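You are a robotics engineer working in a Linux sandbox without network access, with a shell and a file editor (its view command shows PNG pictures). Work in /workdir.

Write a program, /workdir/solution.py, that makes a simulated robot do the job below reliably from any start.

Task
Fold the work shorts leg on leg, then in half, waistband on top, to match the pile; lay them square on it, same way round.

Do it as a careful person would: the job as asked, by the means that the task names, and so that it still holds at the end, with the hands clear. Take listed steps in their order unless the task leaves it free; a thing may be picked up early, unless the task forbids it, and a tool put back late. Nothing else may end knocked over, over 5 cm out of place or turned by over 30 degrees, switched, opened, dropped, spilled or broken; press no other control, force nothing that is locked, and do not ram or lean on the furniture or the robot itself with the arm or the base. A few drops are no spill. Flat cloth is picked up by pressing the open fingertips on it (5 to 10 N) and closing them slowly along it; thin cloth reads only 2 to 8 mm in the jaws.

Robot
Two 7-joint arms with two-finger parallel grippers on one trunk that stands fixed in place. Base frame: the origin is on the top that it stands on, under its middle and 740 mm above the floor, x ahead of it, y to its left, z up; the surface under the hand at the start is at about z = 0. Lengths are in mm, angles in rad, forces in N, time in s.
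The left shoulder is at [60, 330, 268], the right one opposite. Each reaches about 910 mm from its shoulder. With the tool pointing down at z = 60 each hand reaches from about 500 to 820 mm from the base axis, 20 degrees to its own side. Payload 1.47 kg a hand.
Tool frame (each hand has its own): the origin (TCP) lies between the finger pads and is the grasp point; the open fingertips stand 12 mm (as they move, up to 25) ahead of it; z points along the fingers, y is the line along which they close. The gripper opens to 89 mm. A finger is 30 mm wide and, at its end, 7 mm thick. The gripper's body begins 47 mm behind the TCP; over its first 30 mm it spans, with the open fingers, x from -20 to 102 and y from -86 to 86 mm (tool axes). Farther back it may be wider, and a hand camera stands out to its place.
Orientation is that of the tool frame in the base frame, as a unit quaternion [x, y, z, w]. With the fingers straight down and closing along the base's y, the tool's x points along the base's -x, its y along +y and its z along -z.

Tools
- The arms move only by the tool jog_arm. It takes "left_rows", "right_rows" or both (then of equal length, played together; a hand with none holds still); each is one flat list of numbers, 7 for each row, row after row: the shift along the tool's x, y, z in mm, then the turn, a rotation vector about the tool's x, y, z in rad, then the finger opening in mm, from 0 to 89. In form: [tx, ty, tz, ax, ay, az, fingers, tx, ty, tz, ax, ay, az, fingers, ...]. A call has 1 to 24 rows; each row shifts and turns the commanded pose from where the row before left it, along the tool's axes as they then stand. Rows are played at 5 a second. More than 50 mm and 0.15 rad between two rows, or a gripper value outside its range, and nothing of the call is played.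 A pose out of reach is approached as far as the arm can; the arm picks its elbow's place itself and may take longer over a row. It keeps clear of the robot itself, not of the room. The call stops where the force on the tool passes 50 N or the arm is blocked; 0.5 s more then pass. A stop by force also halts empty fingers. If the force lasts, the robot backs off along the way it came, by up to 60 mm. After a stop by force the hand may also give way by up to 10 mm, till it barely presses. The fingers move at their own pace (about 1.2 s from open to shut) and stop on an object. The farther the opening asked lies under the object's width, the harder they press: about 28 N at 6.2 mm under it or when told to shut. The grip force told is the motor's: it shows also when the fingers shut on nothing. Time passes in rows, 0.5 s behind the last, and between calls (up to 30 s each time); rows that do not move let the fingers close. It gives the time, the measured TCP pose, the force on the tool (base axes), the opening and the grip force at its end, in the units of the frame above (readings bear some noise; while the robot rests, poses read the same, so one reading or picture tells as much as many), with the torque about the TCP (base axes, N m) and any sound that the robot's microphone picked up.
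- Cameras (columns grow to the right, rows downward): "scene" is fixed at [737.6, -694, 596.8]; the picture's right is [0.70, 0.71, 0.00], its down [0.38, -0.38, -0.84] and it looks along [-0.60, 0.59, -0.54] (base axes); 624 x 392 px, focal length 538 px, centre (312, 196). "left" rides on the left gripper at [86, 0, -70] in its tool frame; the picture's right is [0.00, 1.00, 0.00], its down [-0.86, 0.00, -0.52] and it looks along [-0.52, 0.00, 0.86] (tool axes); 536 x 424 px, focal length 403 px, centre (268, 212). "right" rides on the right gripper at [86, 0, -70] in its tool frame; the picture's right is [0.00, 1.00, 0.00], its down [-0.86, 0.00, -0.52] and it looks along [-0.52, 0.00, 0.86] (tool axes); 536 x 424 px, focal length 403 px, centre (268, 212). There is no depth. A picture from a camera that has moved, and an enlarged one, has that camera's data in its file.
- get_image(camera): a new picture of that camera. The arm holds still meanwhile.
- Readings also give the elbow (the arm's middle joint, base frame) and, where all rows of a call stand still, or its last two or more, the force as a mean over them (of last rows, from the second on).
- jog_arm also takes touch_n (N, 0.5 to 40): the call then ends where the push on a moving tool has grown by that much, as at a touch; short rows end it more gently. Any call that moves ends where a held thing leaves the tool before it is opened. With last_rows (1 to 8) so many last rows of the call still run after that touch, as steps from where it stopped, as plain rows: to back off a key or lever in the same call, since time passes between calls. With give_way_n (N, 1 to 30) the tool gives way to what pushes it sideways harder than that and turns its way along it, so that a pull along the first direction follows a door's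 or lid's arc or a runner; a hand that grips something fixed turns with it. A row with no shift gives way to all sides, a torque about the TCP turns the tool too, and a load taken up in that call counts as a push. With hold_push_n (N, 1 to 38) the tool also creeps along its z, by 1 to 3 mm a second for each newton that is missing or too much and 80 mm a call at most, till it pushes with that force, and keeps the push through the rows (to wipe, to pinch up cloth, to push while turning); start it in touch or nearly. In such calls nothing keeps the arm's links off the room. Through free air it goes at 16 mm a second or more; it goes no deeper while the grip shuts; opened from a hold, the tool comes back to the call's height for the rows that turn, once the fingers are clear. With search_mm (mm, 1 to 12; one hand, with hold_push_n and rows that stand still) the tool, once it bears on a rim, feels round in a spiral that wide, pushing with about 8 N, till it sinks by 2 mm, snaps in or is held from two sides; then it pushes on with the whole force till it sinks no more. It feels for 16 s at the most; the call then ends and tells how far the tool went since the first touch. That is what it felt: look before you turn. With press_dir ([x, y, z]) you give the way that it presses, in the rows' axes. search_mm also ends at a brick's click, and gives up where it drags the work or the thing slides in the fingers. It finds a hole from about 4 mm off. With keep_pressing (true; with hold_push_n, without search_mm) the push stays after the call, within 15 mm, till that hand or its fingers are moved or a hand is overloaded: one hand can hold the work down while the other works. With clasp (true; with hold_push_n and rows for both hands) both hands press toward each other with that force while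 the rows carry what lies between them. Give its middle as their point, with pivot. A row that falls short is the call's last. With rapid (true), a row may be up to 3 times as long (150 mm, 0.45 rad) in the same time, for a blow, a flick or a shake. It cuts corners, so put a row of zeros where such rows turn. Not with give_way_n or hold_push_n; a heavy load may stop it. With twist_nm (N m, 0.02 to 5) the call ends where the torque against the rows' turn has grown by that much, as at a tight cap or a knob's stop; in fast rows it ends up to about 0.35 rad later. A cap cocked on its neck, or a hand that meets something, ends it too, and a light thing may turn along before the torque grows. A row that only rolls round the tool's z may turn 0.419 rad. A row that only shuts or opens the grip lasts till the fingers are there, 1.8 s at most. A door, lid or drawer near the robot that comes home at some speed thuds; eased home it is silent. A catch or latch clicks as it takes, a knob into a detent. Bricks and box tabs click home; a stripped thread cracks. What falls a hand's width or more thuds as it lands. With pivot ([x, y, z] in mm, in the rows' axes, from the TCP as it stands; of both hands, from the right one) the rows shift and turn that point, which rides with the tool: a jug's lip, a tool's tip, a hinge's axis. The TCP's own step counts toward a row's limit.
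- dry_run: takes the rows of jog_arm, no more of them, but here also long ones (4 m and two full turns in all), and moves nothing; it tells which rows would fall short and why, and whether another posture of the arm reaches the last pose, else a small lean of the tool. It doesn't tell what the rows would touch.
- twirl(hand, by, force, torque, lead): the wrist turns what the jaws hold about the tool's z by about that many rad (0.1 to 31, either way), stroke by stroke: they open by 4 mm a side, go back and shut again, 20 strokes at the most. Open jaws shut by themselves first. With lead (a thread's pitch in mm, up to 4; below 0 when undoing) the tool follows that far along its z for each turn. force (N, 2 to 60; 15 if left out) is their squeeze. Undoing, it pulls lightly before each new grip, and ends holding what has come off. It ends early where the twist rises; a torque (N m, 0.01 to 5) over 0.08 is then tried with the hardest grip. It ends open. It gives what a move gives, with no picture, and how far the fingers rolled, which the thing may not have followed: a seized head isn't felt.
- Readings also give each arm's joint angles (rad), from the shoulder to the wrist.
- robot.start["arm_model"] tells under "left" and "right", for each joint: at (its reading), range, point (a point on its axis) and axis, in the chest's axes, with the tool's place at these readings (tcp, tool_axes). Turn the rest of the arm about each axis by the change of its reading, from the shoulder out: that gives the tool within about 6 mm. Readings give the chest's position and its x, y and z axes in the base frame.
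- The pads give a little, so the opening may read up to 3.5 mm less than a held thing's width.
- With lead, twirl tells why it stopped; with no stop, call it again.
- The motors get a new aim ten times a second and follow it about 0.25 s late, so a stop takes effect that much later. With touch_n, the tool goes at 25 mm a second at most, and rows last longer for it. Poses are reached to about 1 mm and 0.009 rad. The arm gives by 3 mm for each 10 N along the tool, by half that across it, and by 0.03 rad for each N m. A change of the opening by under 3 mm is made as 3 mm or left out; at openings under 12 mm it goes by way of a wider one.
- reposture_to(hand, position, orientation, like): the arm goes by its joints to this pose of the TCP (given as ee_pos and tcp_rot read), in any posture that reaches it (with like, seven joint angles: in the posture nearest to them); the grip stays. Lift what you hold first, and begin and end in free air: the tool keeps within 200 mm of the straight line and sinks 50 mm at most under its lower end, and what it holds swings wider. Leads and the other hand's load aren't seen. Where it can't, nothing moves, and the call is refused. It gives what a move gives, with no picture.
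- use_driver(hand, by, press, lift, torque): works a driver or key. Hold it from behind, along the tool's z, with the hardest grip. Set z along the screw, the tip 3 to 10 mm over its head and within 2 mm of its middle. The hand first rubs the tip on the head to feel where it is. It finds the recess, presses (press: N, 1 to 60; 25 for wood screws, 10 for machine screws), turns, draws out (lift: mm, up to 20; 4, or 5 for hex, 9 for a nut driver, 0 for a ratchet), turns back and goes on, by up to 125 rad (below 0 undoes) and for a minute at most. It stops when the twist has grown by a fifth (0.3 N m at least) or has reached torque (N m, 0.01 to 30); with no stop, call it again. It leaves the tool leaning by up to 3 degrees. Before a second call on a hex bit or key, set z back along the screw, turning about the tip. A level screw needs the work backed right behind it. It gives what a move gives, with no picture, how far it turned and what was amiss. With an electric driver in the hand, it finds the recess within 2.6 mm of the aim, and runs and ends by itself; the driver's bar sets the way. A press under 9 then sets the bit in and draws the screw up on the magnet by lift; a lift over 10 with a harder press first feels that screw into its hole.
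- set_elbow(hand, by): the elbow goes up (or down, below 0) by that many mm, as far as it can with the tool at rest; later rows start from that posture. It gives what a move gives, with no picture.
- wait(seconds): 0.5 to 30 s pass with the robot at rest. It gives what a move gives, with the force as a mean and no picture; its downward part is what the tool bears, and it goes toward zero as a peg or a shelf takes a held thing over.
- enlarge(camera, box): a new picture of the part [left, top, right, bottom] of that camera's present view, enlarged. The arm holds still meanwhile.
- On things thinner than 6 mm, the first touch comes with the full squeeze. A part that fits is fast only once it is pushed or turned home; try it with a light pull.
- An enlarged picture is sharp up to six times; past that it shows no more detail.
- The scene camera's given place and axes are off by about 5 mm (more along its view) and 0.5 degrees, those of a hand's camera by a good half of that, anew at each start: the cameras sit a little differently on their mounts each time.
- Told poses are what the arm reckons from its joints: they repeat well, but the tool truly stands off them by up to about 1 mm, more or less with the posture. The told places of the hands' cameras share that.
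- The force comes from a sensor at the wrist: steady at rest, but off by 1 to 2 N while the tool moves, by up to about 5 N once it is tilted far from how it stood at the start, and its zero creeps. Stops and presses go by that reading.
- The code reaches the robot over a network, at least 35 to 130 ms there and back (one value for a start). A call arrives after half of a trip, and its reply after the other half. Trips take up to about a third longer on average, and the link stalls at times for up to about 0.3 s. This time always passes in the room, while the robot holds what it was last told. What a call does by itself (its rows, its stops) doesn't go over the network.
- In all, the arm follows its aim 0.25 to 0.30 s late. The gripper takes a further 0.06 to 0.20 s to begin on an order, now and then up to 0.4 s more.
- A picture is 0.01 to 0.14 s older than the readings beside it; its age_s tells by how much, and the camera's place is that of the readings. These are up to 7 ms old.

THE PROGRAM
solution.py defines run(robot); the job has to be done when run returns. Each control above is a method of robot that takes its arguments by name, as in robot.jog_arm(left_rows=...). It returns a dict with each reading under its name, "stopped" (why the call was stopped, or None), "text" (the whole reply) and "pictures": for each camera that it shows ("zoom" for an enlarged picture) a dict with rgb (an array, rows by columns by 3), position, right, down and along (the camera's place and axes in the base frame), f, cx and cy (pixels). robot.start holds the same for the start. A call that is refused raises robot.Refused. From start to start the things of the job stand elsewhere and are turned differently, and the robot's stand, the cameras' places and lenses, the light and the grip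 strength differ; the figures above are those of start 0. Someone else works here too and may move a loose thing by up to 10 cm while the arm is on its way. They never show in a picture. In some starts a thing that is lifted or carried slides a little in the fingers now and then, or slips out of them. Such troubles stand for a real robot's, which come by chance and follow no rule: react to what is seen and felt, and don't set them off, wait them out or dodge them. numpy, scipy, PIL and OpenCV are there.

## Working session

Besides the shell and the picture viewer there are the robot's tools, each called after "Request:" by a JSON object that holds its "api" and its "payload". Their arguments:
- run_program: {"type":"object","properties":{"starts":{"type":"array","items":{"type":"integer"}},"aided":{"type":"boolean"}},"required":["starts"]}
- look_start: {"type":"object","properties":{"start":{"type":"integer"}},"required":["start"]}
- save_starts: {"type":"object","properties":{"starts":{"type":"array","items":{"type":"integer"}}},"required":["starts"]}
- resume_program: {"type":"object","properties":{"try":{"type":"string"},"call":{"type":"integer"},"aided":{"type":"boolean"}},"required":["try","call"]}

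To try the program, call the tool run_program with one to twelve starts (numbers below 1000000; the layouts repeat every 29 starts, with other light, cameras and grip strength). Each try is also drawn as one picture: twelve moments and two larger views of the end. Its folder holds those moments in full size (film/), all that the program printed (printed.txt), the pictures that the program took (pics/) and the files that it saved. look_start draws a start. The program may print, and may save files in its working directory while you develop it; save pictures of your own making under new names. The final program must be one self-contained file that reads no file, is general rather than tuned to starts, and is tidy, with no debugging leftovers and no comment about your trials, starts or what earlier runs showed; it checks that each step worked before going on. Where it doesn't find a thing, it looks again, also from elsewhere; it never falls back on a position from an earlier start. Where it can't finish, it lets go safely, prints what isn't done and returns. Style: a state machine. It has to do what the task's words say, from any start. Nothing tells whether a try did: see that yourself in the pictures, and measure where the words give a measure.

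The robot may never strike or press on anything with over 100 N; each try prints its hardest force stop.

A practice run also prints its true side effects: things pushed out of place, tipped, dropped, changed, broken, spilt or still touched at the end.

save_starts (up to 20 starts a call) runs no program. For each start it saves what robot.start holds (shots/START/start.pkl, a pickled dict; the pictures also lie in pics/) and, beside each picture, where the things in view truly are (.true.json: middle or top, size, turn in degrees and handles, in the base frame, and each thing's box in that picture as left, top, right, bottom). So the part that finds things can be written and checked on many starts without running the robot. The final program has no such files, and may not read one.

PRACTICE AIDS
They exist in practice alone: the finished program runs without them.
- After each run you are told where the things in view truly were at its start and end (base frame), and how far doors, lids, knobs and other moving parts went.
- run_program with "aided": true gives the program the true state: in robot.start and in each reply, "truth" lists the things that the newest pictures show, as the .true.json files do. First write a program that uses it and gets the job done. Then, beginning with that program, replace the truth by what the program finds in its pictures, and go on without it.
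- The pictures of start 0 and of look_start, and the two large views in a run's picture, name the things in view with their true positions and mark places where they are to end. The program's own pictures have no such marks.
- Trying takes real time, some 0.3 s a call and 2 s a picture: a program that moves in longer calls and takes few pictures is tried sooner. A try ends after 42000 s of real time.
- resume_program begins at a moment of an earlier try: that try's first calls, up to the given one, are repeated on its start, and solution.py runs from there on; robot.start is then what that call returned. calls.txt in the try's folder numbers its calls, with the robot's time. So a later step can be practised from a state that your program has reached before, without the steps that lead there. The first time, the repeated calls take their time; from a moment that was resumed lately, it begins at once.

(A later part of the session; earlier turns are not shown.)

```bash
cd /workdir && cat src/4_job.py
```

```text
# ---------------------------------------------------------------- handling cloth

TOP = 880.0                      # the height of the hand that the shorts hang from
HIGH_VIEW, CLOSE_VIEW = 740.0, 560.0
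CORNER_PINCH, DEEP_PINCH = 56.0, 74.0      # how much cloth the jaws gather
LEGS_OFF = 24.0                  # legs farther than this from the pattern don't lie on each other
WAIST_OFF = 15.0                 # a waistband farther than this from the pattern is tucked in or turned over
BOTH_PANELS = 3.1                # jaws that read less on the first fold hold only half of its layers
BOTH_LEGS = 5.4                  # jaws that read less on the second fold hold only one leg


class Hands(Arms):
    """Looking, pinching, carrying and laying down."""

    def __init__(self, robot):
        super().__init__(robot)
        self.site = None
        self.tints = {hand: 0.43 for hand in HANDS}

    def picture(self, hand):
        picture = dict(self.robot.get_image(camera=hand)["pictures"][hand])
        picture.update({key: np.array(picture[key], float) for key in ("position", "right", "down", "along")})
        picture["tint"] = self.tints[hand] = cloth_tint(picture) or self.tints[hand]
        return picture

    def rise(self):
        low = [hand for hand in HANDS if self.at[hand][2] < 170.0]
        if low:
            self.go({hand: [carrying(hand, raised(self.at[hand], 200.0), self.at[hand][3])] for hand in low})

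    def look(self, points, height=HIGH_VIEW):
        """A picture from above that shows these points."""
        points = np.atleast_2d(points)
        shifts = np.stack(np.meshgrid(*[np.arange(-120.0, 121.0, 40.0)] * 2), -1).reshape(-1, 2)
        views = [(hand, looking(hand, points.mean(0) + shift, height), shift) for hand in HANDS for shift in shifts
                 if abs(bearing(hand, points.mean(0) + shift)) < 1.5]
        hand, p, _ = max(views, key=lambda v: min(view_margin(v[1], points), 0.07) - 1e-4 * norm(v[2])
                         - 2.0 * behind_robot(v[1], points)
                         - 0.3 * (norm(v[1][4:]) - CAMERA_TILT) - 2e-5 * radius(v[0], v[1]))
        self.rise()
        self.jaws = {side: OPEN for side in HANDS}
        self.travel({hand: p, other(hand): parked(other(hand))})
        return self.picture(hand)

    def touch(self, hands):
        drop = min(self.at[hand][2] for hand in hands) - 5.0
        self.go({hand: [moved(self.at[hand], (0.0, 0.0, -drop))] for hand in hands}, step=5.0, touch_n=3.0)

    def sweep(self, openings):
        """Presses the fingertips on the cloth and closes them along it, to these openings."""
        self.touch(openings)
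        for _ in range(3):
            jaws = {hand: [self.jaws[hand]] * 4 + [*np.linspace(self.jaws[hand], max(end, 14.0), 8)[1:], end, end]
                    for hand, end in openings.items()}
            if self.play({hand: [self.at[hand]] * len(jaws[hand]) for hand in openings}, jaws=jaws, hold_push_n=7.0):
                break
            self.jaws.update({hand: np.clip(self.reply[hand + "_width"], 14.0, OPEN) for hand in openings})
        self.jaws.update(openings)

    def pinch(self, grips, heads, opening, gaps=(), least=EMPTY, heap=0.0):
        """Pinches up the cloth, and once more where the jaws don't read that least thickness.
        A hand for which gaps in the cloth are listed draws those shut first."""
        def above(z, places):
            return {hand: [carrying(hand, raised(p, z + self.site.floor(p)), heads[hand])] for hand, p in places.items()}

        gaps = dict(gaps)
        first = {hand: gaps[hand][0][0] if hand in gaps else p for hand, p in grips.items()}
        self.rise()
        self.jaws.update({hand: OPEN if hand in gaps else opening for hand in grips})
        self.travel({hand: above(150.0 + heap, first)[hand][0] if hand in grips else parked(hand) for hand in HANDS})
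        self.must(above(52.0 + heap, first))
        for hand, places in gaps.items():
            for place, gap in places:
                if self.jaws[hand] < OPEN:
                    self.set_jaws([hand], OPEN)
                    self.must(above(50.0, {hand: place}))
                self.sweep({hand: OPEN - gap})
                self.must(above(50.0, {hand: place}))
            self.set_jaws([hand], opening)
        self.sweep(dict.fromkeys(grips, 0.0))
        missed = {hand: p for hand, p in grips.items() if self.reply[hand + "_width"] < least}
        if missed:
            self.must(above(50.0, missed))
            self.set_jaws(missed, min(opening + 18.0, OPEN))
            self.sweep(dict.fromkeys(missed, 0.0))
        self.confirm_hold(grips)

    def pair(self, middle, turn, span, z, wish=(0.0, 0.0)):
        """Both hands' poses round middle; they turn along with the cloth between them."""
        return {hand: carrying(hand, raised(middle + SIDE[hand] * unit(turn) * span / 2, z),
                               self.at[hand][3] + turn - course(self.at), wish) for hand in HANDS}

    def follow(self, pairs, step=40.0):
        self.must({hand: [p[hand] for p in pairs] for hand in HANDS}, step)

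    def middle(self):
        return (self.at["left"][:2] + self.at["right"][:2]) / 2

    def lift(self, z, drift):
        """Raises both hands to z, moving them by drift on the way."""
        self.follow([self.pair(self.middle() + share ** 2 * drift, course(self.at), norm(self.span()),
                               self.at["left"][2] + share * (z - self.at["left"][2]))
                     for share in (0.25, 0.5, 0.75, 1.0)], 30.0)

    def carry(self, middle, turn, span, z):
        start = np.array([*self.middle(), course(self.at), norm(self.span()), self.at["left"][2]])
        stations = np.linspace(start, [*middle, turn, span, z], 7)[1:]
        for s in stations[:-1]:
            s[:2] = self.site.passing_place(s[:2], unit(s[2]) * s[3] / 2)
        self.follow([self.pair(s[:2], *s[2:]) for s in stations])

    def tighten(self, widest, pull):
        """Draws the hands apart till the cloth pulls with that force, or they are that far apart."""
        def part(by):
            shift = self.span() / norm(self.span()) * by / 2
            return {hand: [moved(self.at[hand], SIDE[hand] * shift)] for hand in HANDS}

        self.wait(0.5)
        slack = min(self.tension(), 3.0)
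        self.go(part(lack(norm(self.span()), widest)), step=5.0, touch_n=3.0)
        for _ in range(4):
            missing = pull - self.tension() + slack
            by = min(np.clip(1.5 * missing, -12.0, 12.0), widest - norm(self.span()))
            if abs(by) < 3.0:
                break
            self.go(part(by), step=5.0)

    def lay(self, lane, ends, hang, run, lead=90.0, floor=0.0, lean=0.0, least=0.0):
        """Lowers the cloth, which hangs that deep, while drawing it run mm along the lane; lets go at its origin.
        Over the first lead mm only its end trails, so that it can't tuck under.
        The jaws have to read that least thickness till the end."""
        at = {hand: lane(0.0, ends[hand]) for hand in HANDS}
        middle, turn, span = (at["left"] + at["right"]) / 2, course(at), norm(self.span())
        low = max(floor, *(self.site.floor(p) for p in at.values())) + 34.0
        back, z = -unit(lane.turn), floor + hang

        def station(behind, height):
            wish = back * lean * np.clip(1.0 - behind / 200.0, 0.0, 1.0)
            return self.pair(middle + back * behind, turn, span, height, wish)

        self.carry(middle + back * run, turn, span, z + 55.0)
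        self.wait(0.6)
        self.confirm_layers(least)
        slope = np.linspace((run - lead, z - 0.55 * lead), (40.0, max(z - run + 0.45 * lead + 25.0, low + 35.0)), 5)
        self.follow([station(run, z)] + [station(*s) for s in slope] + [station(30.0, low + 25.0)], 25.0)
        self.follow([station(12.0, low + 3.0), station(0.0, low)], 10.0)
        self.confirm_layers(least)
        self.let_go()

    def let_go(self):
        hands = sorted(self.holding)
        self.set_jaws(hands, 44.0)
        back = {hand: (0.0, 0.0, 15.0) - 25.0 * axes_of(self.at[hand])[:, 2] for hand in hands}
        self.go({hand: [moved(self.at[hand], back[hand])] for hand in hands}, 15.0)
        self.rise()

    def put_down(self):
        """Lowers what a single hand holds on the table, lets go and parks both hands."""
        if len(self.holding) == 1:
            hand, = self.holding
            spot = self.site.hanging_spot()
            self.travel({hand: carrying(hand, raised(spot, max(self.at[hand][2], 200.0)), bearing(hand, spot))})
            self.must({hand: [carrying(hand, raised(spot, 120.0), bearing(hand, spot))]}, 25.0)
        if self.holding:
            self.let_go()
        self.rise()
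        self.travel({hand: parked(hand) for hand in HANDS})

    def take(self, grips, lane, ends, run, opening, gaps=(), least=EMPTY):
        """Pinches the cloth with both hands, turned so that they can go on along that lane."""
        stations = [grips] + [{hand: lane(along, ends[hand]) for hand in HANDS} for along in (-run, 0.0)]
        self.pinch(grips, {hand: self.site.head_for(hand, stations) for hand in HANDS}, opening, gaps, least)

    def find_low_corner(self, holder, swing):
        """Lets the shorts hang from the holder, and looks at their end from the side with the other hand."""
        taker, spot = other(holder), self.site.hanging_spot()
        head = bearing(holder, spot)
        self.jaws[taker] = OPEN
        if self.at[holder][2] < 400.0:
            self.must({holder: [carrying(holder, raised(self.at[holder], 420.0), self.at[holder][3])]})
        self.travel({holder: carrying(holder, raised(spot - 30.0 * unit(head), TOP), head),
                     taker: facing(taker, raised(spot, 250.0), 420.0, swing)})
        self.wait(1.5)
        pictures = [self.picture(taker)]
        end = hanging_end(pictures[0])
        aim = pictures[0]["position"] + 420.0 * end[0] if end else raised(spot, 420.0)
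        for side in (1.0, -1.0, 0.0, 1.0, -1.0, 0.0, 1.0):
            point = raised(aim + side * 35.0 * pictures[0]["right"], np.clip(aim[2], 170.0, 420.0) + side * 20.0)
            self.must({taker: [facing(taker, point, 400.0, swing)]})
            pictures = pictures[-2:] + [self.picture(taker)]
            corners = [lowest_corner(main, [p for p in pictures if p is not main]) for main in pictures[:0:-1]]
            corners = [c for c in corners if c is not None and norm(c[:2] - spot) < 230.0]
            if len(corners) == 2 and (norm(corners[0] - corners[1]) < 30.0):
                return np.mean(corners, 0)
        if not corners:
            raise Setback("no low corner is seen")
        return corners[0]

    def grab(self, hand, point):
        """Takes a hanging corner: the open jaws pass under its tip and rise round it."""
        at = facing(hand, point, 0.0)
        forward = raised(at[4:] / norm(at[4:]), 0.0)
        at[:3] = point + 32.0 * forward
        self.jaws[hand] = OPEN
        self.must({hand: [moved(at, (0.0, 0.0, -45.0) - 130.0 * forward)]})
        self.must({hand: [moved(at, (0.0, 0.0, -38.0) - 15.0 * forward), at]}, 25.0)
        self.set_jaws([hand], 0.0)
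        self.confirm_hold([hand])

    def beside(self, span, heights):
        """Poses side by side over the table."""
        spot = self.site.hanging_spot()
        return {hand: carrying(hand, raised(spot + (20.0, SIDE[hand] * span / 2), heights[hand]), SIDE[hand] * QUARTER)
                for hand in HANDS}

    def change_over(self):
        """Raises the lower hand past the upper one, so that cloth which is draped over its corner falls off."""
        lower = min(HANDS, key=lambda hand: self.at[hand][2])
        rise = np.clip(norm(self.span()) - 400.0, 0.0, 170.0)
        goals = self.beside(250.0, {lower: 600.0 + rise, other(lower): 600.0})
        halfway = {hand: (self.at[hand] + goals[hand]) / 2 for hand in HANDS}
        for hand, p in halfway.items():
            halfway[hand] = carrying(hand, p[:3] + (0.0, SIDE[hand] * (40.0 + 0.3 * rise), 0.0), p[3], p[4:])
        self.follow([halfway, goals])


# ---------------------------------------------------------------- the job

class Job:
    """The state machine: each state is a method that returns the next one."""

    VISITS = 24

    def __init__(self, robot):
        self.robot, self.hands = robot, Hands(robot)
        self.site = self.lane = self.pictures = self.shorts = self.hidden = self.unknown = self.waist = None
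        self.grabs, self.spreads, self.lifted = 0, 0, False
        self.setbacks = Counter()

    def run(self):
        state, visits = self.survey, Counter()
        while state:
            visits[state] += 1
            if visits[state] > self.VISITS:
                return self.give_up(state.__name__)
            try:
                state = state()
            except (Setback, self.robot.Refused) as trouble:
                print("%s: %s" % (state.__name__, trouble))
                self.setbacks[state.__name__] += 1
                if state != self.hang:
                    self.grabs = 0
                state = self.recover

    def cloth_in(self, blue):
        """Notes which cells show the shorts, and which ones can't tell."""
        covered = (blue > WOOD_BLUE) & (blue < CLOTH_BLUE) & (self.site.table > 10.0)
        self.hidden = np.isnan(blue) | ndimage.binary_opening(covered, iterations=6)
        self.unknown = self.hidden | (self.site.off_pile < 6.0)
        cloth = (blue > CLOTH_BLUE) & ~self.unknown & (self.site.table > -40.0) & (norm(CELLS) > 70.0)
        labels, _ = ndimage.label(ndimage.binary_opening(cloth, iterations=2))
        cores = np.unique(labels[depth_in(cloth) > 24.0])
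        self.shorts = np.isin(labels, cores[cores > 0])

    def view(self, points, height=HIGH_VIEW):
        """Looks at the shorts round these points, from further places till their edges there are seen."""
        wanted = np.any([norm(CELLS - point) < 70.0 for point in points], 0)
        blue, self.hidden = np.full(CELLS.shape[:2], np.nan), np.ones(CELLS.shape[:2], bool)
        self.pictures = []
        for _ in range(3):
            self.pictures.append(self.hands.look(points, height))
            seen = plan_view(self.pictures[-1:], 6.0)
            blue = np.where(self.hidden & ~np.isnan(seen), seen, blue)
            self.cloth_in(blue)
            hidden = largest(ndimage.binary_dilation(self.shorts, iterations=2) & self.hidden & wanted)
            if hidden.sum() < 20:
                break
            points = CELLS[hidden][::10]
        if not self.shorts.any():
            raise Setback("the shorts are not where they were laid")

    def follow_pile(self, blue):
        """Notes where the pile is now, unless the shorts hide it."""
        site = self.site
        site.set_pile(find_pile((blue > CLOTH_BLUE) & (site.table > -40.0), site.pile(*PILE_MIDDLE)) or site.pile)

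    def survey(self):
        """Finds the table, the pile and the shorts; after a miss it looks from other places."""
        hands = self.hands
        hands.rise()
        hands.jaws = {hand: OPEN for hand in HANDS}
        ahead, aside = ((390.0, 390.0), (480.0, 300.0), (320.0, 480.0))[self.setbacks["survey"] % 3]
        hands.travel({hand: looking(hand, np.array([ahead, SIDE[hand] * aside]), HIGH_VIEW) for hand in HANDS})
        pictures = [hands.picture(hand) for hand in HANDS] + [hands.look(np.array([(90.0, 0.0), (560.0, 0.0)]))]
        blue = plan_view(pictures, 25.0)
        if self.site is None:
            wood = np.fmin.reduce([plan_view([p], 0.0) for p in pictures]) < WOOD_BLUE
            table = hull(largest(ndimage.binary_opening(wood | (blue > CLOTH_BLUE), iterations=4)))
            pile = find_pile((blue > CLOTH_BLUE) & table)
            if pile is None:
                raise Setback("the pile is not found")
            self.site = hands.site = Site(table, pile)
        else:
            self.follow_pile(blue)
        self.cloth_in(blue)
        if not self.shorts.any() and not self.lifted:
            raise Setback("the shorts are not found")
        return self.pick

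    def pick(self):
        """Pinches a part of the shorts that juts out."""
        if self.shorts.any():
            spots, middle = CELLS[abs(depth_in(self.shorts) - 22.0) < 2.0], CELLS[self.shorts].mean(0)
        else:
            # Shorts that don't show beside the pile lie on it: its hem corner and its middle are tried in turn.
            spots = self.site.pile(*(([250.0], [170.0]), ([140.0], [130.0]))[self.setbacks["pick"] % 2])
            middle = self.site.pile.origin
        costs = {hand: 4.0 * self.site.pinch_cost(hand, spots) - norm(spots - middle)
                 + 0.5 * lack(520.0, radius(hand, spots)) for hand in HANDS}
        hand = min(HANDS, key=lambda h: costs[h].min())
        spot = spots[np.argmin(costs[hand])]
        out = bearing(hand, spot)
        head = out + wrap(angle_of(spot - middle) + QUARTER - out, np.pi)
        self.hands.pinch({hand: spot}, {hand: head}, CORNER_PINCH, heap=45.0)
        self.grabs, self.spreads, self.lifted = 0, 0, True
        return self.hang

    def hang(self):
        """Takes the lowest corner of the hanging shorts; in the end each hand has one."""
        hands = self.hands
        holder, = hands.holding
        corner = hands.find_low_corner(holder, (0.0, -0.3, 0.2)[self.setbacks["hang"] % 3])
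        length = norm(hands.at[holder][:3] - corner)
        hands.grab(other(holder), corner)
        hands.change_over()
        self.grabs += 1
        if self.grabs > 1 and length > 560.0 or self.grabs > 3 and length > 450.0:
            hands.follow([hands.beside(min(0.75 * length, 500.0), dict.fromkeys(HANDS, 550.0))])
            hands.tighten(min(0.85 * length, 540.0), 3.0)
            return self.lay_by_hems
        hands.set_jaws([holder], 70.0)
        return self.hang

    def lay_by_hems(self):
        """Draws the shorts down by their outer hem corners, so that the waist comes to lie flat."""
        span = norm(self.hands.span())
        self.lane = self.site.hem_lane(span)
        self.hands.lay(self.lane, {hand: SIDE[hand] * span / 2 for hand in HANDS}, LENGTH - 28.0, HEM_RUN, lead=180.0)
        self.spreads += 1
        self.view(self.lane([-290, -290, -290, -170, -170, 0], [-200, 0, 200, -250, 250, 0]))
        self.waist, off = find_waist(self.shorts, self.unknown, self.lane.turn + np.pi)
        band = band_shows(self.pictures, self.waist, (-150.0, -100.0, 0.0, 100.0, 150.0), 10.0)
        excess = waist_width(self.shorts, self.unknown, self.waist) - 2 * WAIST
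        if band.sum() > 1 and off < 2.1 * WAIST_OFF and -35.0 < excess < (22.0 if off < 0.7 * WAIST_OFF else 9.0):
            return self.lay_by_waist
        square = abs(wrap(self.waist.turn + QUARTER - self.lane.turn)) < 0.4
        trails = square and self.lane.local(self.waist.origin)[0] < -150.0
        return self.take_hems if trails and (band.sum() > 1 or off < 3 * WAIST_OFF) else self.pick

    def lay_by_waist(self):
        """Lifts the shorts by the waist's corners and draws them down, so that the legs come to lie flat."""
        hands, site = self.hands, self.site
        grips = self.share_out(*waist_grips(self.shorts, self.waist))
        self.lane = site.waist_lane()
        hands.take(grips, self.lane, {hand: -SIDE[hand] * WAIST for hand in HANDS}, WAIST_RUN, CORNER_PINCH)
        hands.lift(480.0, 0.7 * (CELLS[self.shorts].mean(0) - hands.middle()))
        hands.tighten(2 * WAIST + 40.0, 9.0)
        span = norm(hands.span())
        hands.lay(self.lane, {hand: -SIDE[hand] * span / 2 for hand in HANDS}, LENGTH - INSET, WAIST_RUN)
        self.view(self.lane([25, 25, 25, -250, -460, -460], [-190, 0, 190, 0, -90, 90]))
        self.waist, off = find_waist(self.shorts, self.unknown, self.lane.turn)
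        # Each further pinch leaves a crease in the waist's corners.
        creases = min(5.0 * len(site.failed), WAIST_OFF)
        if off < WAIST_OFF + creases and seam_grips(self.shorts, self.unknown, self.waist):
            return self.fold_legs
        site.failed.append(self.lane)
        return self.take_hems

    def share_out(self, a, b):
        """Which hand takes which of the two grips."""
        left, right = min((a, b), (b, a), key=lambda pair: self.site.pair_cost(*pair))
        if self.site.pair_cost(left, right) > 130.0:
            raise Setback("the corners are out of reach")
        return {"left": left, "right": right}

    def take_hems(self):
        """Takes the outer hem corners again, if the shorts didn't come to lie as they should."""
        hands, waist = self.hands, self.waist
        if self.spreads > 2:
            return self.pick
        reach = np.clip(waist.local(CELLS[self.shorts])[:, 1].max(), 200.0, LENGTH)
        self.view(waist([-HEM, HEM, -HEM, HEM], [reach, reach, reach - 120.0, reach - 120.0]))
        shorts = self.shorts & (self.site.table > 0.0)
        a, b = (corner_grip(shorts, unit(waist.turn + QUARTER + side * 0.9)) for side in (1, -1))
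        if norm(a - b) < 420.0:
            return self.pick
        hands.take(self.share_out(a, b), self.site.hem_lane(540.0), {hand: SIDE[hand] * 270.0 for hand in HANDS},
                   HEM_RUN, CORNER_PINCH)
        hands.lift(400.0, 0.5 * (CELLS[self.shorts].mean(0) - hands.middle()))
        hands.carry(self.site.hanging_spot() + (30.0, 0.0), QUARTER, min(norm(a - b) - 15.0, 480.0), 530.0)
        hands.tighten(540.0, 4.0)
        return self.lay_by_hems

    def fold_legs(self):
        """Lifts the shorts by their centre seam, so that leg hangs on leg, and draws them down."""
        waist, gaps = seam_grips(self.shorts, self.unknown, self.waist)
        hems, plans = gaps[-1][0], []
        for hand in HANDS:
            grips = {hand: waist, other(hand): hems}
            lane, cost = self.site.legs_lane(hand)
            plans.append((cost + 1.5 * self.site.pair_cost(grips["left"], grips["right"]), hand, grips, lane))
        _, hand, grips, self.lane = min(plans, key=lambda plan: plan[0])
        span = norm(waist - hems)
        ends = {hand: SEAM_INSET - LENGTH / 2, other(hand): SEAM_INSET - LENGTH / 2 + span}
        self.hands.take(grips, self.lane, ends, HEM + 15.0, DEEP_PINCH, {other(hand): gaps}, BOTH_PANELS)
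        self.hands.lift(HEM + 70.0, np.zeros(2))
        self.hands.tighten(span + 15.0, 3.0)
        self.hands.lay(self.lane, ends, HEM, HEM + 15.0, lean=0.4)
        return self.halve

    def halve(self):
        """Lifts the folded legs by their middle, so that they hang in half, and draws them down on the pile."""
        site, hands = self.site, self.hands
        self.follow_pile(plan_view([hands.look(site.pile(*PIECE.T), CLOSE_VIEW)], PILE_TOP - 4.0))
        self.view(self.lane(IN_JAWS - PATTERN[:, 0], PATTERN[:, 1] - LENGTH / 2), CLOSE_VIEW + 60.0)
        guess = Frame(self.lane(IN_JAWS, -LENGTH / 2), self.lane.turn + np.pi)
        legs, off, hems = find_legs(self.shorts, self.unknown | (site.table < 0.0), guess)
        if off > LEGS_OFF:
            site.failed.append(self.lane)
            raise Setback("the legs don't lie on each other")
        # A slightly slanted fold brings the hems out as far as they are on the pile.
        slant = np.clip((PIECE_WIDTH - hems) / (2 * (LENGTH - FOLD)), 0.02, 0.07)
        grips = {hand: legs(out, -FOLD - slant * (out - HEM / 2)) for hand, out in FOLD_GRIPS.items()}
        lane = Frame(site.pile(6.0, 22.0 + slant * HEM / 2), site.pile.turn - QUARTER - slant)
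        hands.take(grips, lane, FOLD_GRIPS, FOLD, DEEP_PINCH, least=BOTH_LEGS)
        hands.lift(FOLD + 70.0, np.zeros(2))
        hands.lay(lane, FOLD_GRIPS, FOLD - 10.0, site.last_run(lane), floor=PILE_TOP, lean=0.4, least=BOTH_LEGS)
        return self.check

    def fault(self):
        """What is wrong with the shorts on the pile, if anything."""
        pile = self.site.pile
        pictures = [self.hands.look(pile(*PIECE.T), CLOSE_VIEW)]
        cloth = ndimage.binary_opening(plan_view(pictures, PILE_TOP + 15.0) > CLOTH_BLUE, iterations=2)
        cells = pile.local(CELLS[largest(cloth & (self.site.off_pile < 60.0))])
        if (abs(cells - PILE_MIDDLE) - PILE_SIZE / 2).max(initial=0.0) > 15.0:
            return "the shorts stick out over the pile"
        band, places = Frame(pile(*PIECE[-1]), pile.turn + np.pi), np.linspace(-30.0, -160.0, 5)
        if band_shows(pictures, band, places, PILE_TOP + 18.0).sum() < 3:
            pictures.append(self.hands.look(band(places, 20.0), CLOSE_VIEW - 130.0))
        if band_shows(pictures, band, places, PILE_TOP + 18.0).sum() < 2:
            return "the waistband doesn't show on top"
        return None

    def check(self):
        """Takes the shorts off the pile again unless they lie square on it, with their waistband where the pile's is."""
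        fault = self.fault()
        if not fault:
            return self.finish
        print("check: " + fault)
        self.shorts[:] = False
        return self.pick

    def finish(self):
        self.hands.put_down()
        print("Done: the shorts lie folded on the pile.")

    def recover(self):
        """Goes on from what one of the hands still holds."""
        hands = self.hands
        hands.wait(0.5)
        if len(hands.holding) == 2:
            hands.rise()
            with suppress(Setback):
                hands.carry(self.site.hanging_spot(), QUARTER, min(norm(hands.span()), 250.0), 600.0)
        holder = max(hands.holding, default=None)
        free = [hand for hand in HANDS if hand != holder]
        hands.set_jaws(free, OPEN)
        hands.rise()
        hands.travel({hand: parked(hand) for hand in free})
        if holder:
            spot = self.site.hanging_spot()
            hands.unwind(holder, carrying(holder, raised(spot, 700.0), bearing(holder, spot)))
        if self.setbacks["hang"] % 4 == 3:
            hands.put_down()
            self.setbacks["hang"] += 1
        return self.hang if hands.holding else self.survey

    def give_up(self, step):
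        with suppress(Setback, self.robot.Refused):
            self.hands.put_down()
        self.hands.set_jaws(HANDS, OPEN)
        print("Not done: the shorts are not folded on the pile; the step '%s' kept failing." % step)


def run(robot):
    Job(robot).run()
```

```bash
cd /workdir && cat src/2_sight.py src/3_plan.py
```

```text
# ---------------------------------------------------------------- sight

CELL = 2.0
CORNER = np.array([-100.0, -900.0])
CELLS = CORNER + CELL * np.stack(np.meshgrid(np.arange(550), np.arange(950), indexing="ij"), -1)
CLOTH_BLUE, WOOD_BLUE = -0.33, -0.88

# One side of the flat shorts: out from the centre seam, and down from the waist.
LENGTH, WAIST, HEM, CROTCH = 465.0, 190.0, 290.0, 270.0
PATTERN = np.array([(0, 0), (WAIST, 8), (WAIST, 44), (209, 68), (245, 150), (271, CROTCH),
                    (HEM, LENGTH), (26, LENGTH - 4), (0, CROTCH)], float)
INSET, SEAM_INSET = 22.0, 60.0     # of the grips from the waist's edge: at its corners and in its middle
STITCHES = (10, 29)                # of the waistband's light lines from its edge
# A piece of the pile: out from its straight side, and from its fold toward its waistband.
PIECE = np.array([(0, 0), (272, 0), (HEM, 40), (HEM, 197), (211, 197), (WAIST, 224), (WAIST, 264), (0, 264)], float)
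PILE_MIDDLE, PILE_SIZE, PILE_TOP = np.array([154.0, 134.0]), np.array([317.0, 278.0]), 32.0


class Frame:
    """A place and a turn on the table, or an array of them."""

    def __init__(self, origin, turn):
        self.origin, self.turn = np.asarray(origin, float), turn

    def __call__(self, x, y):
        x, y = np.asarray(x, float)[..., None], np.asarray(y, float)[..., None]
        return self.origin + x * unit(self.turn) + y * unit(self.turn + QUARTER)

    def local(self, points):
        d = np.asarray(points)[..., :2] - self.origin
        return np.stack([d @ unit(self.turn), d @ unit(self.turn + QUARTER)], -1)


def project(picture, points):
    d = np.asarray(points, float) - picture["position"]
    depth = np.maximum(d @ picture["along"], 1.0)
    return np.stack([picture["cx"] + picture["f"] * (d @ picture["right"]) / depth,
                     picture["cy"] + picture["f"] * (d @ picture["down"]) / depth], -1)


def sample(image, picture, points):
    """The image's values at these points; NaN where the picture doesn't show them."""
    pixels = project(picture, points).astype(np.float32)
    return cv2.remap(image, pixels[..., 0], pixels[..., 1], cv2.INTER_LINEAR,
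                     borderMode=cv2.BORDER_CONSTANT, borderValue=np.nan)


def slopes(picture):
    rows, columns = np.indices(picture["rgb"].shape[:2])
    return (columns - picture["cx"]) / picture["f"], (rows - picture["cy"]) / picture["f"]


def colours(picture):
    """Log of blue over red, and brightness."""
    rgb = cv2.GaussianBlur(picture["rgb"][:, :, :3].astype(np.float32), (0, 0), 0.7) + 4.0
    return np.log(rgb[..., 2] / rgb[..., 0]), rgb[..., 1]


def cloth_tint(picture):
    """How blue this camera sees the cloth from above; None where it shows too little of it."""
    blue, _ = colours(picture)
    return float(np.median(blue[blue > 0.15])) if picture["along"][2] < -0.7 and (blue > 0.15).sum() > 4000 else None


def blueness(picture):
    """Blue over red, counted from the cloth's own; NaN where the open fingers stand."""
    across, down = slopes(picture)
    return np.where((down > 0.15) & (abs(across) > 0.29), np.nan, colours(picture)[0] - picture["tint"]).astype(np.float32)


def view_margin(p, points):
    """How far, as a slope, the points stay inside the free part of the picture from the hand's pose p."""
    d = (raised(points, 0.0) - p[:3]) @ axes_of(p) - CAMERA_AT
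    sin, cos = np.sin(CAMERA_TILT), np.cos(CAMERA_TILT)
    depth = d @ (-sin, 0.0, cos)
    across, down = abs(d[:, 1]) / depth, d @ (-cos, 0.0, -sin) / depth
    return np.minimum.reduce([0.64 - across, 0.5 - abs(down), np.maximum(0.15 - down, 0.29 - across)]).min()


def behind_robot(p, points):
    """The share of the points that an arm's base hides from the hand's camera at pose p."""
    eye = p[:3] + axes_of(p) @ CAMERA_AT
    return np.mean([radius(hand, points + (eye[:2] - points) * z / eye[2]) < wide
                    for hand in HANDS for z, wide in ((170.0, 90.0), (320.0, 135.0))])


def plan_view(pictures, z):
    """Blueness over the table's cells."""
    return np.fmax.reduce([sample(blueness(p), p, raised(CELLS, z)) for p in pictures])


def largest(mask):
    labels, count = ndimage.label(mask)
    return labels == 1 + np.argmax(np.bincount(labels.ravel())[1:]) if count else mask


def depth_in(mask):
    """How far each cell lies inside the mask; below zero outside it."""
    inner, outer = (cv2.distanceTransform(m.astype(np.uint8), cv2.DIST_L2, 5) for m in (mask, ~mask))
    return CELL * np.where(mask, np.minimum(inner, 1e3) - 0.5, 0.5 - np.minimum(outer, 1e3))


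def lookup(field, points):
    index = np.moveaxis((np.asarray(points)[..., :2] - CORNER) / CELL, -1, 0)
    return ndimage.map_coordinates(field, index.reshape(2, -1), order=1, mode="nearest").reshape(index.shape[1:])


def filled(polygon):
    corners = np.round((polygon - CORNER) / CELL * 16)[:, ::-1].astype(np.int32)
    return cv2.fillPoly(np.zeros(CELLS.shape[:2], np.uint8), [corners], 1, shift=4) > 0


def hull(mask):
    return filled(cv2.convexHull(CELLS[mask].astype(np.float32))[:, 0])


def outline(polygon, spacing=8.0):
    ends = zip(polygon, np.roll(polygon, -1, 0))
    return np.vstack([np.linspace(a, b, int(norm(b - a) / spacing) + 1, endpoint=False) for a, b in ends])


def edge_distance(mask, unknown=None):
    """How far each cell lies from the mask's edge; NaN where that can't be seen."""
    off = abs(depth_in(mask))
    return off if unknown is None else np.where(depth_in(unknown) < -6.0, off, np.nan)


def fit(off, points, frame, weights=1.0, reach=45.0):
    """Moves frame so that the points, given in it, lie on the edge whose distance is given."""
    middle = points.mean(0)
    steps = np.stack(np.meshgrid(*[np.linspace(-1.0, 1.0, 7)] * 3), -1).reshape(-1, 1, 3)
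    best = np.append(frame(*middle), frame.turn)
    while reach > 1.0:
        tried = best + steps * reach * (1.0, 1.0, 1.0 / 200.0)
        far = np.nan_to_num(lookup(off, Frame(tried[..., :2], tried[..., 2])(*(points - middle).T)), nan=12.0)
        best = tried[np.argmin((weights * np.log1p((far / max(reach / 4, 4.0)) ** 2)).sum(-1)), 0]
        reach *= 0.5
    return Frame(Frame(best[:2], best[2])(*-middle), best[2])


def find_pile(cloth, near=None):
    """The top piece's frame; None unless most of its outline lies on the cloth's edge."""
    depth, rim = depth_in(cloth), outline(PIECE)
    middles = CELLS[::6, ::6][depth[::6, ::6] > 80.0]
    if near is not None:
        middles = middles[norm(middles - near) < 170.0]
    if not len(middles):
        return None
    turns = np.radians(np.arange(0.0, 360.0, 6.0))
    shapes = Frame(np.zeros(2), turns[:, None])(*(rim[::3] - rim.mean(0)).T)
    cost = np.minimum(abs(lookup(depth, middles[:, None, None] + shapes) - 4.0), 25.0).mean(-1)
    m, t = np.unravel_index(np.argmin(cost), cost.shape)
    frame = Frame(Frame(middles[m], turns[t])(*-rim.mean(0)), turns[t])
    # The piece underneath may show at the fold and the hems, so those edges count little.
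    weights = np.where((rim[:, 1] > 200.0) | (rim[:, 0] < 1.0) & (rim[:, 1] > 130.0), 1.0, 0.2)
    frame = fit(abs(depth), rim, frame, weights, 20.0)
    return frame if np.mean(abs(lookup(depth, frame(*rim.T)) - 7.0) < 15.0) > 0.6 else None


def corner_grip(shorts, toward):
    """A grip just inside the corner that lies farthest that way."""
    cells = CELLS[shorts]
    tip = cells[np.argmax(cells @ toward)]
    inward = cells[norm(cells - tip) < 60.0].mean(0) - tip
    return tip + inward / (norm(inward) + 1e-6) * 28.0


def find_waist(shorts, unknown, toward):
    """The pattern's frame at the end of the shorts that lies that way, and how far the waistband is off it at worst."""
    rim = outline(np.array([(WAIST, 40), (WAIST, 0), (-WAIST, 0), (-WAIST, 40)]), 5.0)
    rim = rim[rim[:, 1] < 35.0]
    ends = rim[:, 1] > 0.0
    off, cells, found = edge_distance(shorts, unknown), CELLS[shorts], []
    for turn in toward + np.array([-0.3, 0.0, 0.3]):
        ahead = cells @ unit(turn)
        waist = Frame(cells[ahead > ahead.max() - 60.0].mean(0) + 25.0 * unit(turn), turn + QUARTER)
        waist = fit(off, rim, waist, np.where(ends, 2.5, 1.0), 60.0)
        far = lookup(off, waist(*rim.T))
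        seen = ~np.isnan(far)
        hips = filled(waist([-WAIST, WAIST, WAIST, -WAIST], [0, 0, 130, 130]))
        backed = shorts[hips].mean() > 0.4 and (shorts | unknown)[hips].mean() > 0.85
        found.append((waist, far[seen].max() if backed and seen.mean() > 0.35 and seen[ends].sum() > 4 else np.inf))
    return min(found, key=lambda f: f[1])


def waist_width(shorts, unknown, waist):
    """How wide the shorts are where the waistband should end; they are wider there if it is tucked under."""
    out = np.arange(-HEM, HEM)
    places = waist(out, PATTERN[2, 1] - 2.0 + 0 * out)
    return np.sum((lookup(depth_in(shorts), places) > 0.0) | (lookup(depth_in(unknown), places) > 0.0) & (abs(out) < WAIST))


def band_shows(pictures, waist, places, z):
    """At which of these places along the waist's frame the waistband's two light lines of stitching are seen."""
    along, down = np.meshgrid(np.arange(-20.0, 21.0), np.arange(STITCHES[0] - 24.0, STITCHES[1] + 25.0))
    apart, contrast = STITCHES[1] - STITCHES[0], []
    for picture in pictures:
        bright = np.log(picture["rgb"][:, :, :2].mean(-1, dtype=np.float32) + 4.0)
        rows = np.array([[sample(bright, picture, raised(waist(out + along, down + slope * along), z)).mean(1)
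                          for slope in np.linspace(-0.28, 0.28, 9)] for out in places])
        ridges = ndimage.maximum_filter1d(np.nan_to_num(rows[..., 3:-3] - np.maximum(rows[..., :-6], rows[..., 6:])), 3)
        contrast.append(np.minimum(ridges[..., :-apart], ridges[..., apart:]).max((1, 2)))
    return np.max(contrast, 0) > 0.03


def waist_grips(shorts, waist):
    """Grips just inside the waist's two corners."""
    out, down = waist.local(CELLS[shorts]).T
    grips = []
    for side in (1.0, -1.0):
        top = down[abs(side * out - WAIST + 35.0) < 12.0].min(initial=10.0)
        edge = (side * out)[abs(down - top - 20.0) < 8.0].max(initial=WAIST - 10.0)
        grips.append(waist(side * (edge - 14.0), top + INSET))
    return grips


def find_slit(shorts, unknown, waist):
    """The slit between the legs, from the crotch to the hems: rows of place, width and distance from the waist."""
    out, rows = np.arange(-170.0, 171.0, 1.0), []
    depth = depth_in(shorts | ndimage.binary_dilation(unknown, iterations=3))
    for down in np.arange(CROTCH - 70.0, LENGTH + 40.0, 4.0):
        runs, _ = ndimage.label(lookup(depth, waist(out, down + 0 * out)) < 0.0)
        run = runs[abs(out - (rows[-1][0] if rows else 0.0)) < (12.0 if rows else 45.0)].max()
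        if run:
            slit = out[runs == run]
            if rows and np.ptp(slit) > rows[-1][1] + 30.0 or abs(slit).max() > 165.0:
                break
            rows.append((slit.mean(), np.ptp(slit), down))
        elif rows:
            break
    return np.array(rows).reshape(-1, 3)


def seam_grips(shorts, unknown, waist):
    """If the shorts lie open: the grip under the waistband, and the places and widths at which the legs are to be
    drawn together, the last of them at the hems. Else None."""
    slit = find_slit(shorts, unknown, waist)
    if len(slit) < 30 or not CROTCH - 18.0 < slit[0, 2] < CROTCH + 35.0 or slit[-1, 2] < LENGTH - 35.0:
        return None
    slit, gaps = slit[:-7], []
    if abs(slit[-1, 0]) > 45.0 or slit[0, 1] > 55.0 or slit[-1, 1] > 150.0:
        return None
    while True:
        rest = slit[:, 1] - 1.1 * sum(gap for _, gap in gaps)
        row = np.flatnonzero(rest < 60.0)[-1]
        gaps.append((waist(slit[row, 0], slit[row, 2]), max(rest[row] - 4.0, 0.0)))
        if row == len(slit) - 1 or len(gaps) > 3:
            return waist(0.0, SEAM_INSET), gaps


def find_legs(shorts, unknown, guess):
    """Of the shorts lying leg on leg: their frame, whose y points to the waist, how far their edge is off the pattern
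    at worst, and how far out their hems reach."""
    rim, off = outline(PATTERN * (1, -1), 5.0), edge_distance(shorts, unknown)
    upper = rim[:, 1] > -CROTCH
    legs = fit(off, rim, guess, np.where(upper, 1.0, 0.4))
    missing = np.nanmax(lookup(off, legs(*rim.T)) * np.where(upper, 1.0, 0.6), initial=0.0)
    room = np.vstack([PATTERN[:-2], (0.0, LENGTH)]) * (1, -1)
    jutting = -depth_in(filled(legs(*room.T)))[shorts].min()
    out, up = legs.local(CELLS[shorts]).T
    return legs, max(missing, 0.7 * jutting), out[up < 70.0 - LENGTH].max(initial=HEM - 10.0)


def hanging_cloth(picture):
    """In a level picture: how much each pixel is cloth, and its ray."""
    across, down = slopes(picture)
    rays = picture["along"] + across[..., None] * picture["right"] + down[..., None] * picture["down"]
    bright = colours(picture)[1]
    least = np.interp(bright, (15.0, 40.0, 110.0, 150.0), (-0.58, -0.44, -0.36, -0.1))
    shade = np.clip((blueness(picture) - least) / 0.12 + 0.5, 0.0, 1.0).astype(np.float32)
    return shade, rays


def hanging_end(picture):
    """The rays to the hanging cloth's lowest point and to the middle of the cloth round it; None if there is none."""
    shade, rays = hanging_cloth(picture)
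    over_pile = rays[..., 2] > (40.0 - picture["position"][2]) / 1150.0
    labels, _ = ndimage.label(ndimage.binary_opening((shade > 0.5) & over_pile, iterations=3))
    above = np.bincount(labels[rays[..., 2] > 0.25], minlength=2)[1:]
    if above.max() < 700:
        return None
    cloth = rays[labels == 1 + np.argmax(above)]
    tip = cloth[cloth[:, 2] < cloth[:, 2].min() + 0.004]
    tip = tip[np.argmin(norm(tip - np.median(tip, 0)))]
    return tip, cloth[norm(cloth - tip) < 0.13].mean(0)


def lowest_corner(main, others):
    """Where to take the hanging cloth: just above its lowest point, ranged by stereo. None if that isn't clear."""
    end = hanging_end(main)
    if end is None:
        return None
    tip, inner = end
    shade, rays = hanging_cloth(main)
    near = (norm(rays - tip) < 0.1) & ~np.isnan(shade)
    weights = np.exp(-(norm(rays[near] - tip) / 0.06) ** 2)
    ranges = 1.0 / np.linspace(1.0 / 680.0, 1.0 / 190.0, 200)
    points = main["position"] + ranges[:, None, None] * rays[near]
    errors = np.array([abs(sample(hanging_cloth(p)[0], p, points) - shade[near]) for p in others])
    cost = np.nan_to_num(errors, nan=0.15).mean(0) @ weights / weights.sum()
    best = np.argmin(cost)
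    if cost[best] > 0.17 or cost[best] > 0.6 * np.median(cost) or best in (0, len(cost) - 1):
        return None
    return main["position"] + ranges[best] * tip + 28.0 * (inner - tip) / (norm(inner - tip) + 1e-9)


# ---------------------------------------------------------------- where to work

FOLD = 258.0                     # from the waist to the second fold
PIECE_WIDTH = 313.0              # of a folded piece, at its hems
FOLD_GRIPS = {"right": 32.0, "left": 220.0}
IN_JAWS = 24.0                   # a held fold comes to lie this far beyond the hands
HEM_RUN, WAIST_RUN = 330.0, 465.0    # how far the hands draw the shorts along the table
HEM_TRAIL = 275.0                # how far behind the hands the waist comes to lie, of shorts held by their hems


class Site:
    """The table and the pile on it; rates places by how many mm they lack."""

    def __init__(self, table, pile):
        self.table, self.failed = depth_in(table), []
        self.set_pile(pile)
        spots = CELLS[::10, ::10][(self.table[::10, ::10] > 10.0) & (CELLS[::10, ::10, 0] > 40.0)]
        spots = spots[(radius("left", spots) < 850.0) & (radius("right", spots) < 850.0)]
        turns = np.radians(np.arange(0.0, 360.0, 10.0))
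        self.lanes = Frame(np.repeat(spots, len(turns), 0), np.tile(turns, len(spots)))

    def set_pile(self, frame):
        self.pile = frame
        self.off_pile = -depth_in(filled(frame(*PIECE.T)) | filled(frame(*(PIECE + (16.0, -20.0)).T)))

    def floor(self, points):
        """The height of what a hand may find under it there."""
        return np.where((abs(self.pile.local(points) - PILE_MIDDLE) < PILE_SIZE / 2 + 40.0).all(-1), PILE_TOP, 0.0)

    def hand_cost(self, hand, points, farthest=700.0, nearest=205.0):
        far = radius(hand, points)
        return (lack(far, nearest) + lack(farthest, far) + lack(radius(other(hand), points), 210.0)
                + lack(norm(points), 135.0) + lack(points[..., 0], 70.0))

    def pinch_cost(self, hand, points):
        off_pile = lookup(self.off_pile, points)
        return (self.hand_cost(hand, points) + lack(lookup(self.table, points), 25.0)
                + 0.7 * lack(abs(off_pile), 55.0) + 15.0 * (off_pile < 0.0))

    def on_pile(self, points, margin=20.0):
        return np.minimum(lack(lookup(self.off_pile, points), margin), 60.0)

    def cloth_cost(self, points):
        """For points all over the cloth, on the first axis."""
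        robot = lack(np.minimum(radius("left", points), radius("right", points)), 95.0) + lack(norm(points), 80.0)
        over = lack(lookup(self.table, points), 5.0)
        return robot.max(0) + 0.6 * over.mean(0) + lack(130.0, over.max(0)) + 3.0 * self.on_pile(points).mean(0)

    @staticmethod
    def crossing(left, right):
        return 2.5 * lack(np.minimum(*(clearance(raised(left, z), raised(right, z)) for z in (30.0, 170.0))), 170.0)

    def pair_cost(self, left, right):
        return self.pinch_cost("left", left) + self.pinch_cost("right", right) + self.crossing(left, right)

    def choose(self, rough, fine):
        """The best lane: rough rates all of them, fine adds to that for the better ones."""
        cost = rough(self.lanes)
        for lane in self.failed:
            cost += 6.0 * ((norm(self.lanes.origin - lane.origin) < 45.0) & (abs(wrap(self.lanes.turn - lane.turn)) < 0.2))
        good = np.argsort(cost)[:2000]
        lanes = Frame(self.lanes.origin[good], self.lanes.turn[good])
        cost = cost[good] + fine(lanes)
        best = np.argmin(cost)
        return Frame(lanes.origin[best], lanes.turn[best]), cost[best]

    def drag_cost(self, lanes, ends, run, rim):
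        """The hands, at ends across the lane, draw the cloth with that rim along it to its origin."""
        points = np.vstack([rim, (rim[::2] + rim.mean(0)) / 2])
        cost = self.cloth_cost(lanes(points[:, :1], points[:, 1:]))
        for hand, across in ends.items():
            end, start = lanes(0.0, across), lanes(-run, across)
            cost += (self.hand_cost(hand, end, 740.0) + self.hand_cost(hand, start, 800.0, 165.0)
                     + self.hand_cost(hand, (start + end) / 2, 790.0, 185.0)
                     + lack(lookup(self.table, end), 20.0) + 0.5 * self.floor(end))
        return cost

    def hem_lane(self, span):
        """Where to draw the shorts down by their hems, away from the robot; the waist stays within reach."""
        ends = {hand: SIDE[hand] * span / 2 for hand in HANDS}
        rim = outline(np.array([(0, -span / 2), (0, span / 2), (-170, 270), (-HEM_TRAIL, WAIST), (-HEM_TRAIL, -WAIST),
                                (-170, -270)]), 70.0)

        def grips(lanes):
            return [lanes(-HEM_TRAIL, SIDE[hand] * (WAIST - 25.0)) for hand in HANDS]

        def rough(lanes):
            return (self.drag_cost(lanes, ends, HEM_RUN, rim)
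                    + sum(lack(lookup(self.table, lanes(0.0, ends[hand])), 55.0) for hand in HANDS)
                    + sum(self.on_pile(lanes(-HEM_TRAIL, across), 40.0) for across in (-WAIST, 0.0, WAIST))
                    + sum(lack(radius(hand, lanes(-HEM_RUN, across)), 135.0)
                          for hand in HANDS for across in (-95.0, 0.0, 95.0))
                    + 1.5 * sum(self.pinch_cost(hand, p) for hand, p in zip(HANDS, grips(lanes))))

        def fine(lanes):
            return (sum(self.crossing(*(lanes(along, ends[hand]) for hand in HANDS)) for along in (0.0, -HEM_RUN))
                    + self.crossing(*grips(lanes)) + 8.0 * abs(wrap(lanes.turn)))

        return self.choose(rough, fine)[0]

    def waist_lane(self):
        """Where to draw the shorts down by their waist, toward the robot; their centre seam stays within reach."""
        ends = {hand: -SIDE[hand] * (WAIST - 15.0) for hand in HANDS}
        side = np.column_stack([INSET - PATTERN[1:-2, 1], PATTERN[1:-2, 0]])
        rim = outline(np.vstack([side, side[::-1] * (1, -1)]), 90.0)

        onward = {hand: self.legs_lane(hand)[1] for hand in HANDS}

        def seam_cost(lanes, crossing):
            waist, hems = lanes(INSET - SEAM_INSET, 0.0), lanes(2 * INSET - LENGTH, 0.0)
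            return np.minimum(*(onward[hand] + 1.5 * (self.pinch_cost("left", left) + self.pinch_cost("right", right))
                                + (self.crossing(left, right) if crossing else 0.0)
                                for hand, left, right in (("left", waist, hems), ("right", hems, waist))))

        def rough(lanes):
            corners = [self.on_pile(lanes(INSET, side * WAIST), 35.0) for side in (1, -1)]
            seam = sum(self.on_pile(lanes(INSET - down, 0.0), margin)
                       for down, margin in ((SEAM_INSET, 30.0), (CROTCH, 35.0), (LENGTH - INSET, 70.0)))
            in_view = 4.0 * seam + np.minimum(*corners) + 0.4 * np.maximum(*corners)
            return self.drag_cost(lanes, ends, WAIST_RUN, rim) + seam_cost(lanes, False) + in_view

        def fine(lanes):
            return (sum(self.crossing(*(lanes(along, ends[hand]) for hand in HANDS)) for along in (0.0, -WAIST_RUN))
                    + seam_cost(lanes, True) - seam_cost(lanes, False) + 8.0 * abs(wrap(lanes.turn - np.pi)))

        return self.choose(rough, fine)[0]

    def legs_lane(self, waist_hand):
        """Where to draw the shorts down from their seam; the waist lies on the lane's right."""
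        reach = LENGTH / 2 - INSET
        ends = {waist_hand: SEAM_INSET - LENGTH / 2, other(waist_hand): reach}
        rim = outline(np.column_stack([-PATTERN[:, 0], PATTERN[:, 1] - LENGTH / 2]), 90.0)

        def grips(lanes, finger=0.0):
            return [lanes(IN_JAWS - FOLD_GRIPS[hand], FOLD - LENGTH / 2 + finger) for hand in HANDS]

        def rough(lanes):
            return (self.drag_cost(lanes, ends, HEM + 20.0, rim)
                    + sum(self.hand_cost(hand, lanes(35.0, ends[hand]), 760.0) for hand in HANDS)
                    + lack(lookup(self.table, lanes(-HEM, reach)), -20.0)
                    + sum(0.2 * self.on_pile(lanes(-out, -LENGTH / 2)) for out in (0.0, 50.0, 100.0))
                    + 0.2 * self.on_pile(lanes(-HEM, LENGTH / 2))
                    + sum(1.5 * self.pinch_cost(hand, p) for hand, p in zip(HANDS, grips(lanes)))
                    + sum(3.0 * self.on_pile(p, 32.0) for finger in (-44.0, 44.0) for p in grips(lanes, finger))
                    + 60.0 * lack(np.sin(lanes.turn + np.pi), -0.1))

        def fine(lanes):
            return self.crossing(*grips(lanes)) + sum(
                self.crossing(*(lanes(along, ends[hand]) for hand in HANDS)) for along in (0.0, -HEM))

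        return self.choose(rough, fine)

    def hanging_spot(self):
        """Where both hands reach high, well over the table."""
        spots = self.lanes.origin
        far = np.maximum(radius("left", spots), radius("right", spots))
        return spots[np.argmin(lack(465.0, far) + 0.5 * lack(lookup(self.table, spots), 200.0) + lack(spots[:, 0], 360.0))]

    def head_for(self, hand, stations):
        """The hand's head at the first of the stations that both hands pass, with the jaws square to their span."""
        def cost(head):
            total = 0.0
            for at in stations:
                now = head + course(at) - course(stations[0])
                camera = at[hand] + 100.0 * unit(now)
                total += (400.0 * lack(2.75, abs(now - bearing(hand, at[hand]))) + lack(norm(camera), 150.0)
                          + lack(radius(hand, camera), 190.0) + 0.5 * lack(norm(camera - at[other(hand)]), 220.0)
                          + lack(640.0, radius(hand, at[hand])) * lack(np.cos(now - bearing(hand, at[hand])), 0.3))
            return total + 3.0 * abs(head - SIDE[hand] * QUARTER)

        return min(course(stations[0]) + np.pi * np.arange(-2, 2), key=cost)

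    @staticmethod
    def last_run(lane):
        """How far back along that lane the hands can begin to lay the folded shorts, clear of the shoulders."""
        runs = FOLD - np.arange(5.0, 36.0, 5.0)
        room = np.min([radius(hand, lane(-runs, out)) for hand in HANDS for out in FOLD_GRIPS.values()], 0)
        return runs[np.argmax(np.minimum(room, 112.0))]

    def passing_place(self, middle, half):
        """The place nearest to middle at which both hands, half to either side of it, have room."""
        shifts = np.stack(np.meshgrid(*[np.arange(-150.0, 151.0, 25.0)] * 2), -1).reshape(-1, 2)
        left, right = middle + shifts + half, middle + shifts - half
        cost = self.hand_cost("left", left, 760.0) + self.hand_cost("right", right, 760.0) + self.crossing(left, right)
        return middle + shifts[np.argmin(cost + 0.3 * norm(shifts))]


def course(at):
    """The bearing from the right hand to the left one."""
    return QUARTER + wrap(angle_of(at["left"][:2] - at["right"][:2]) - QUARTER)
```

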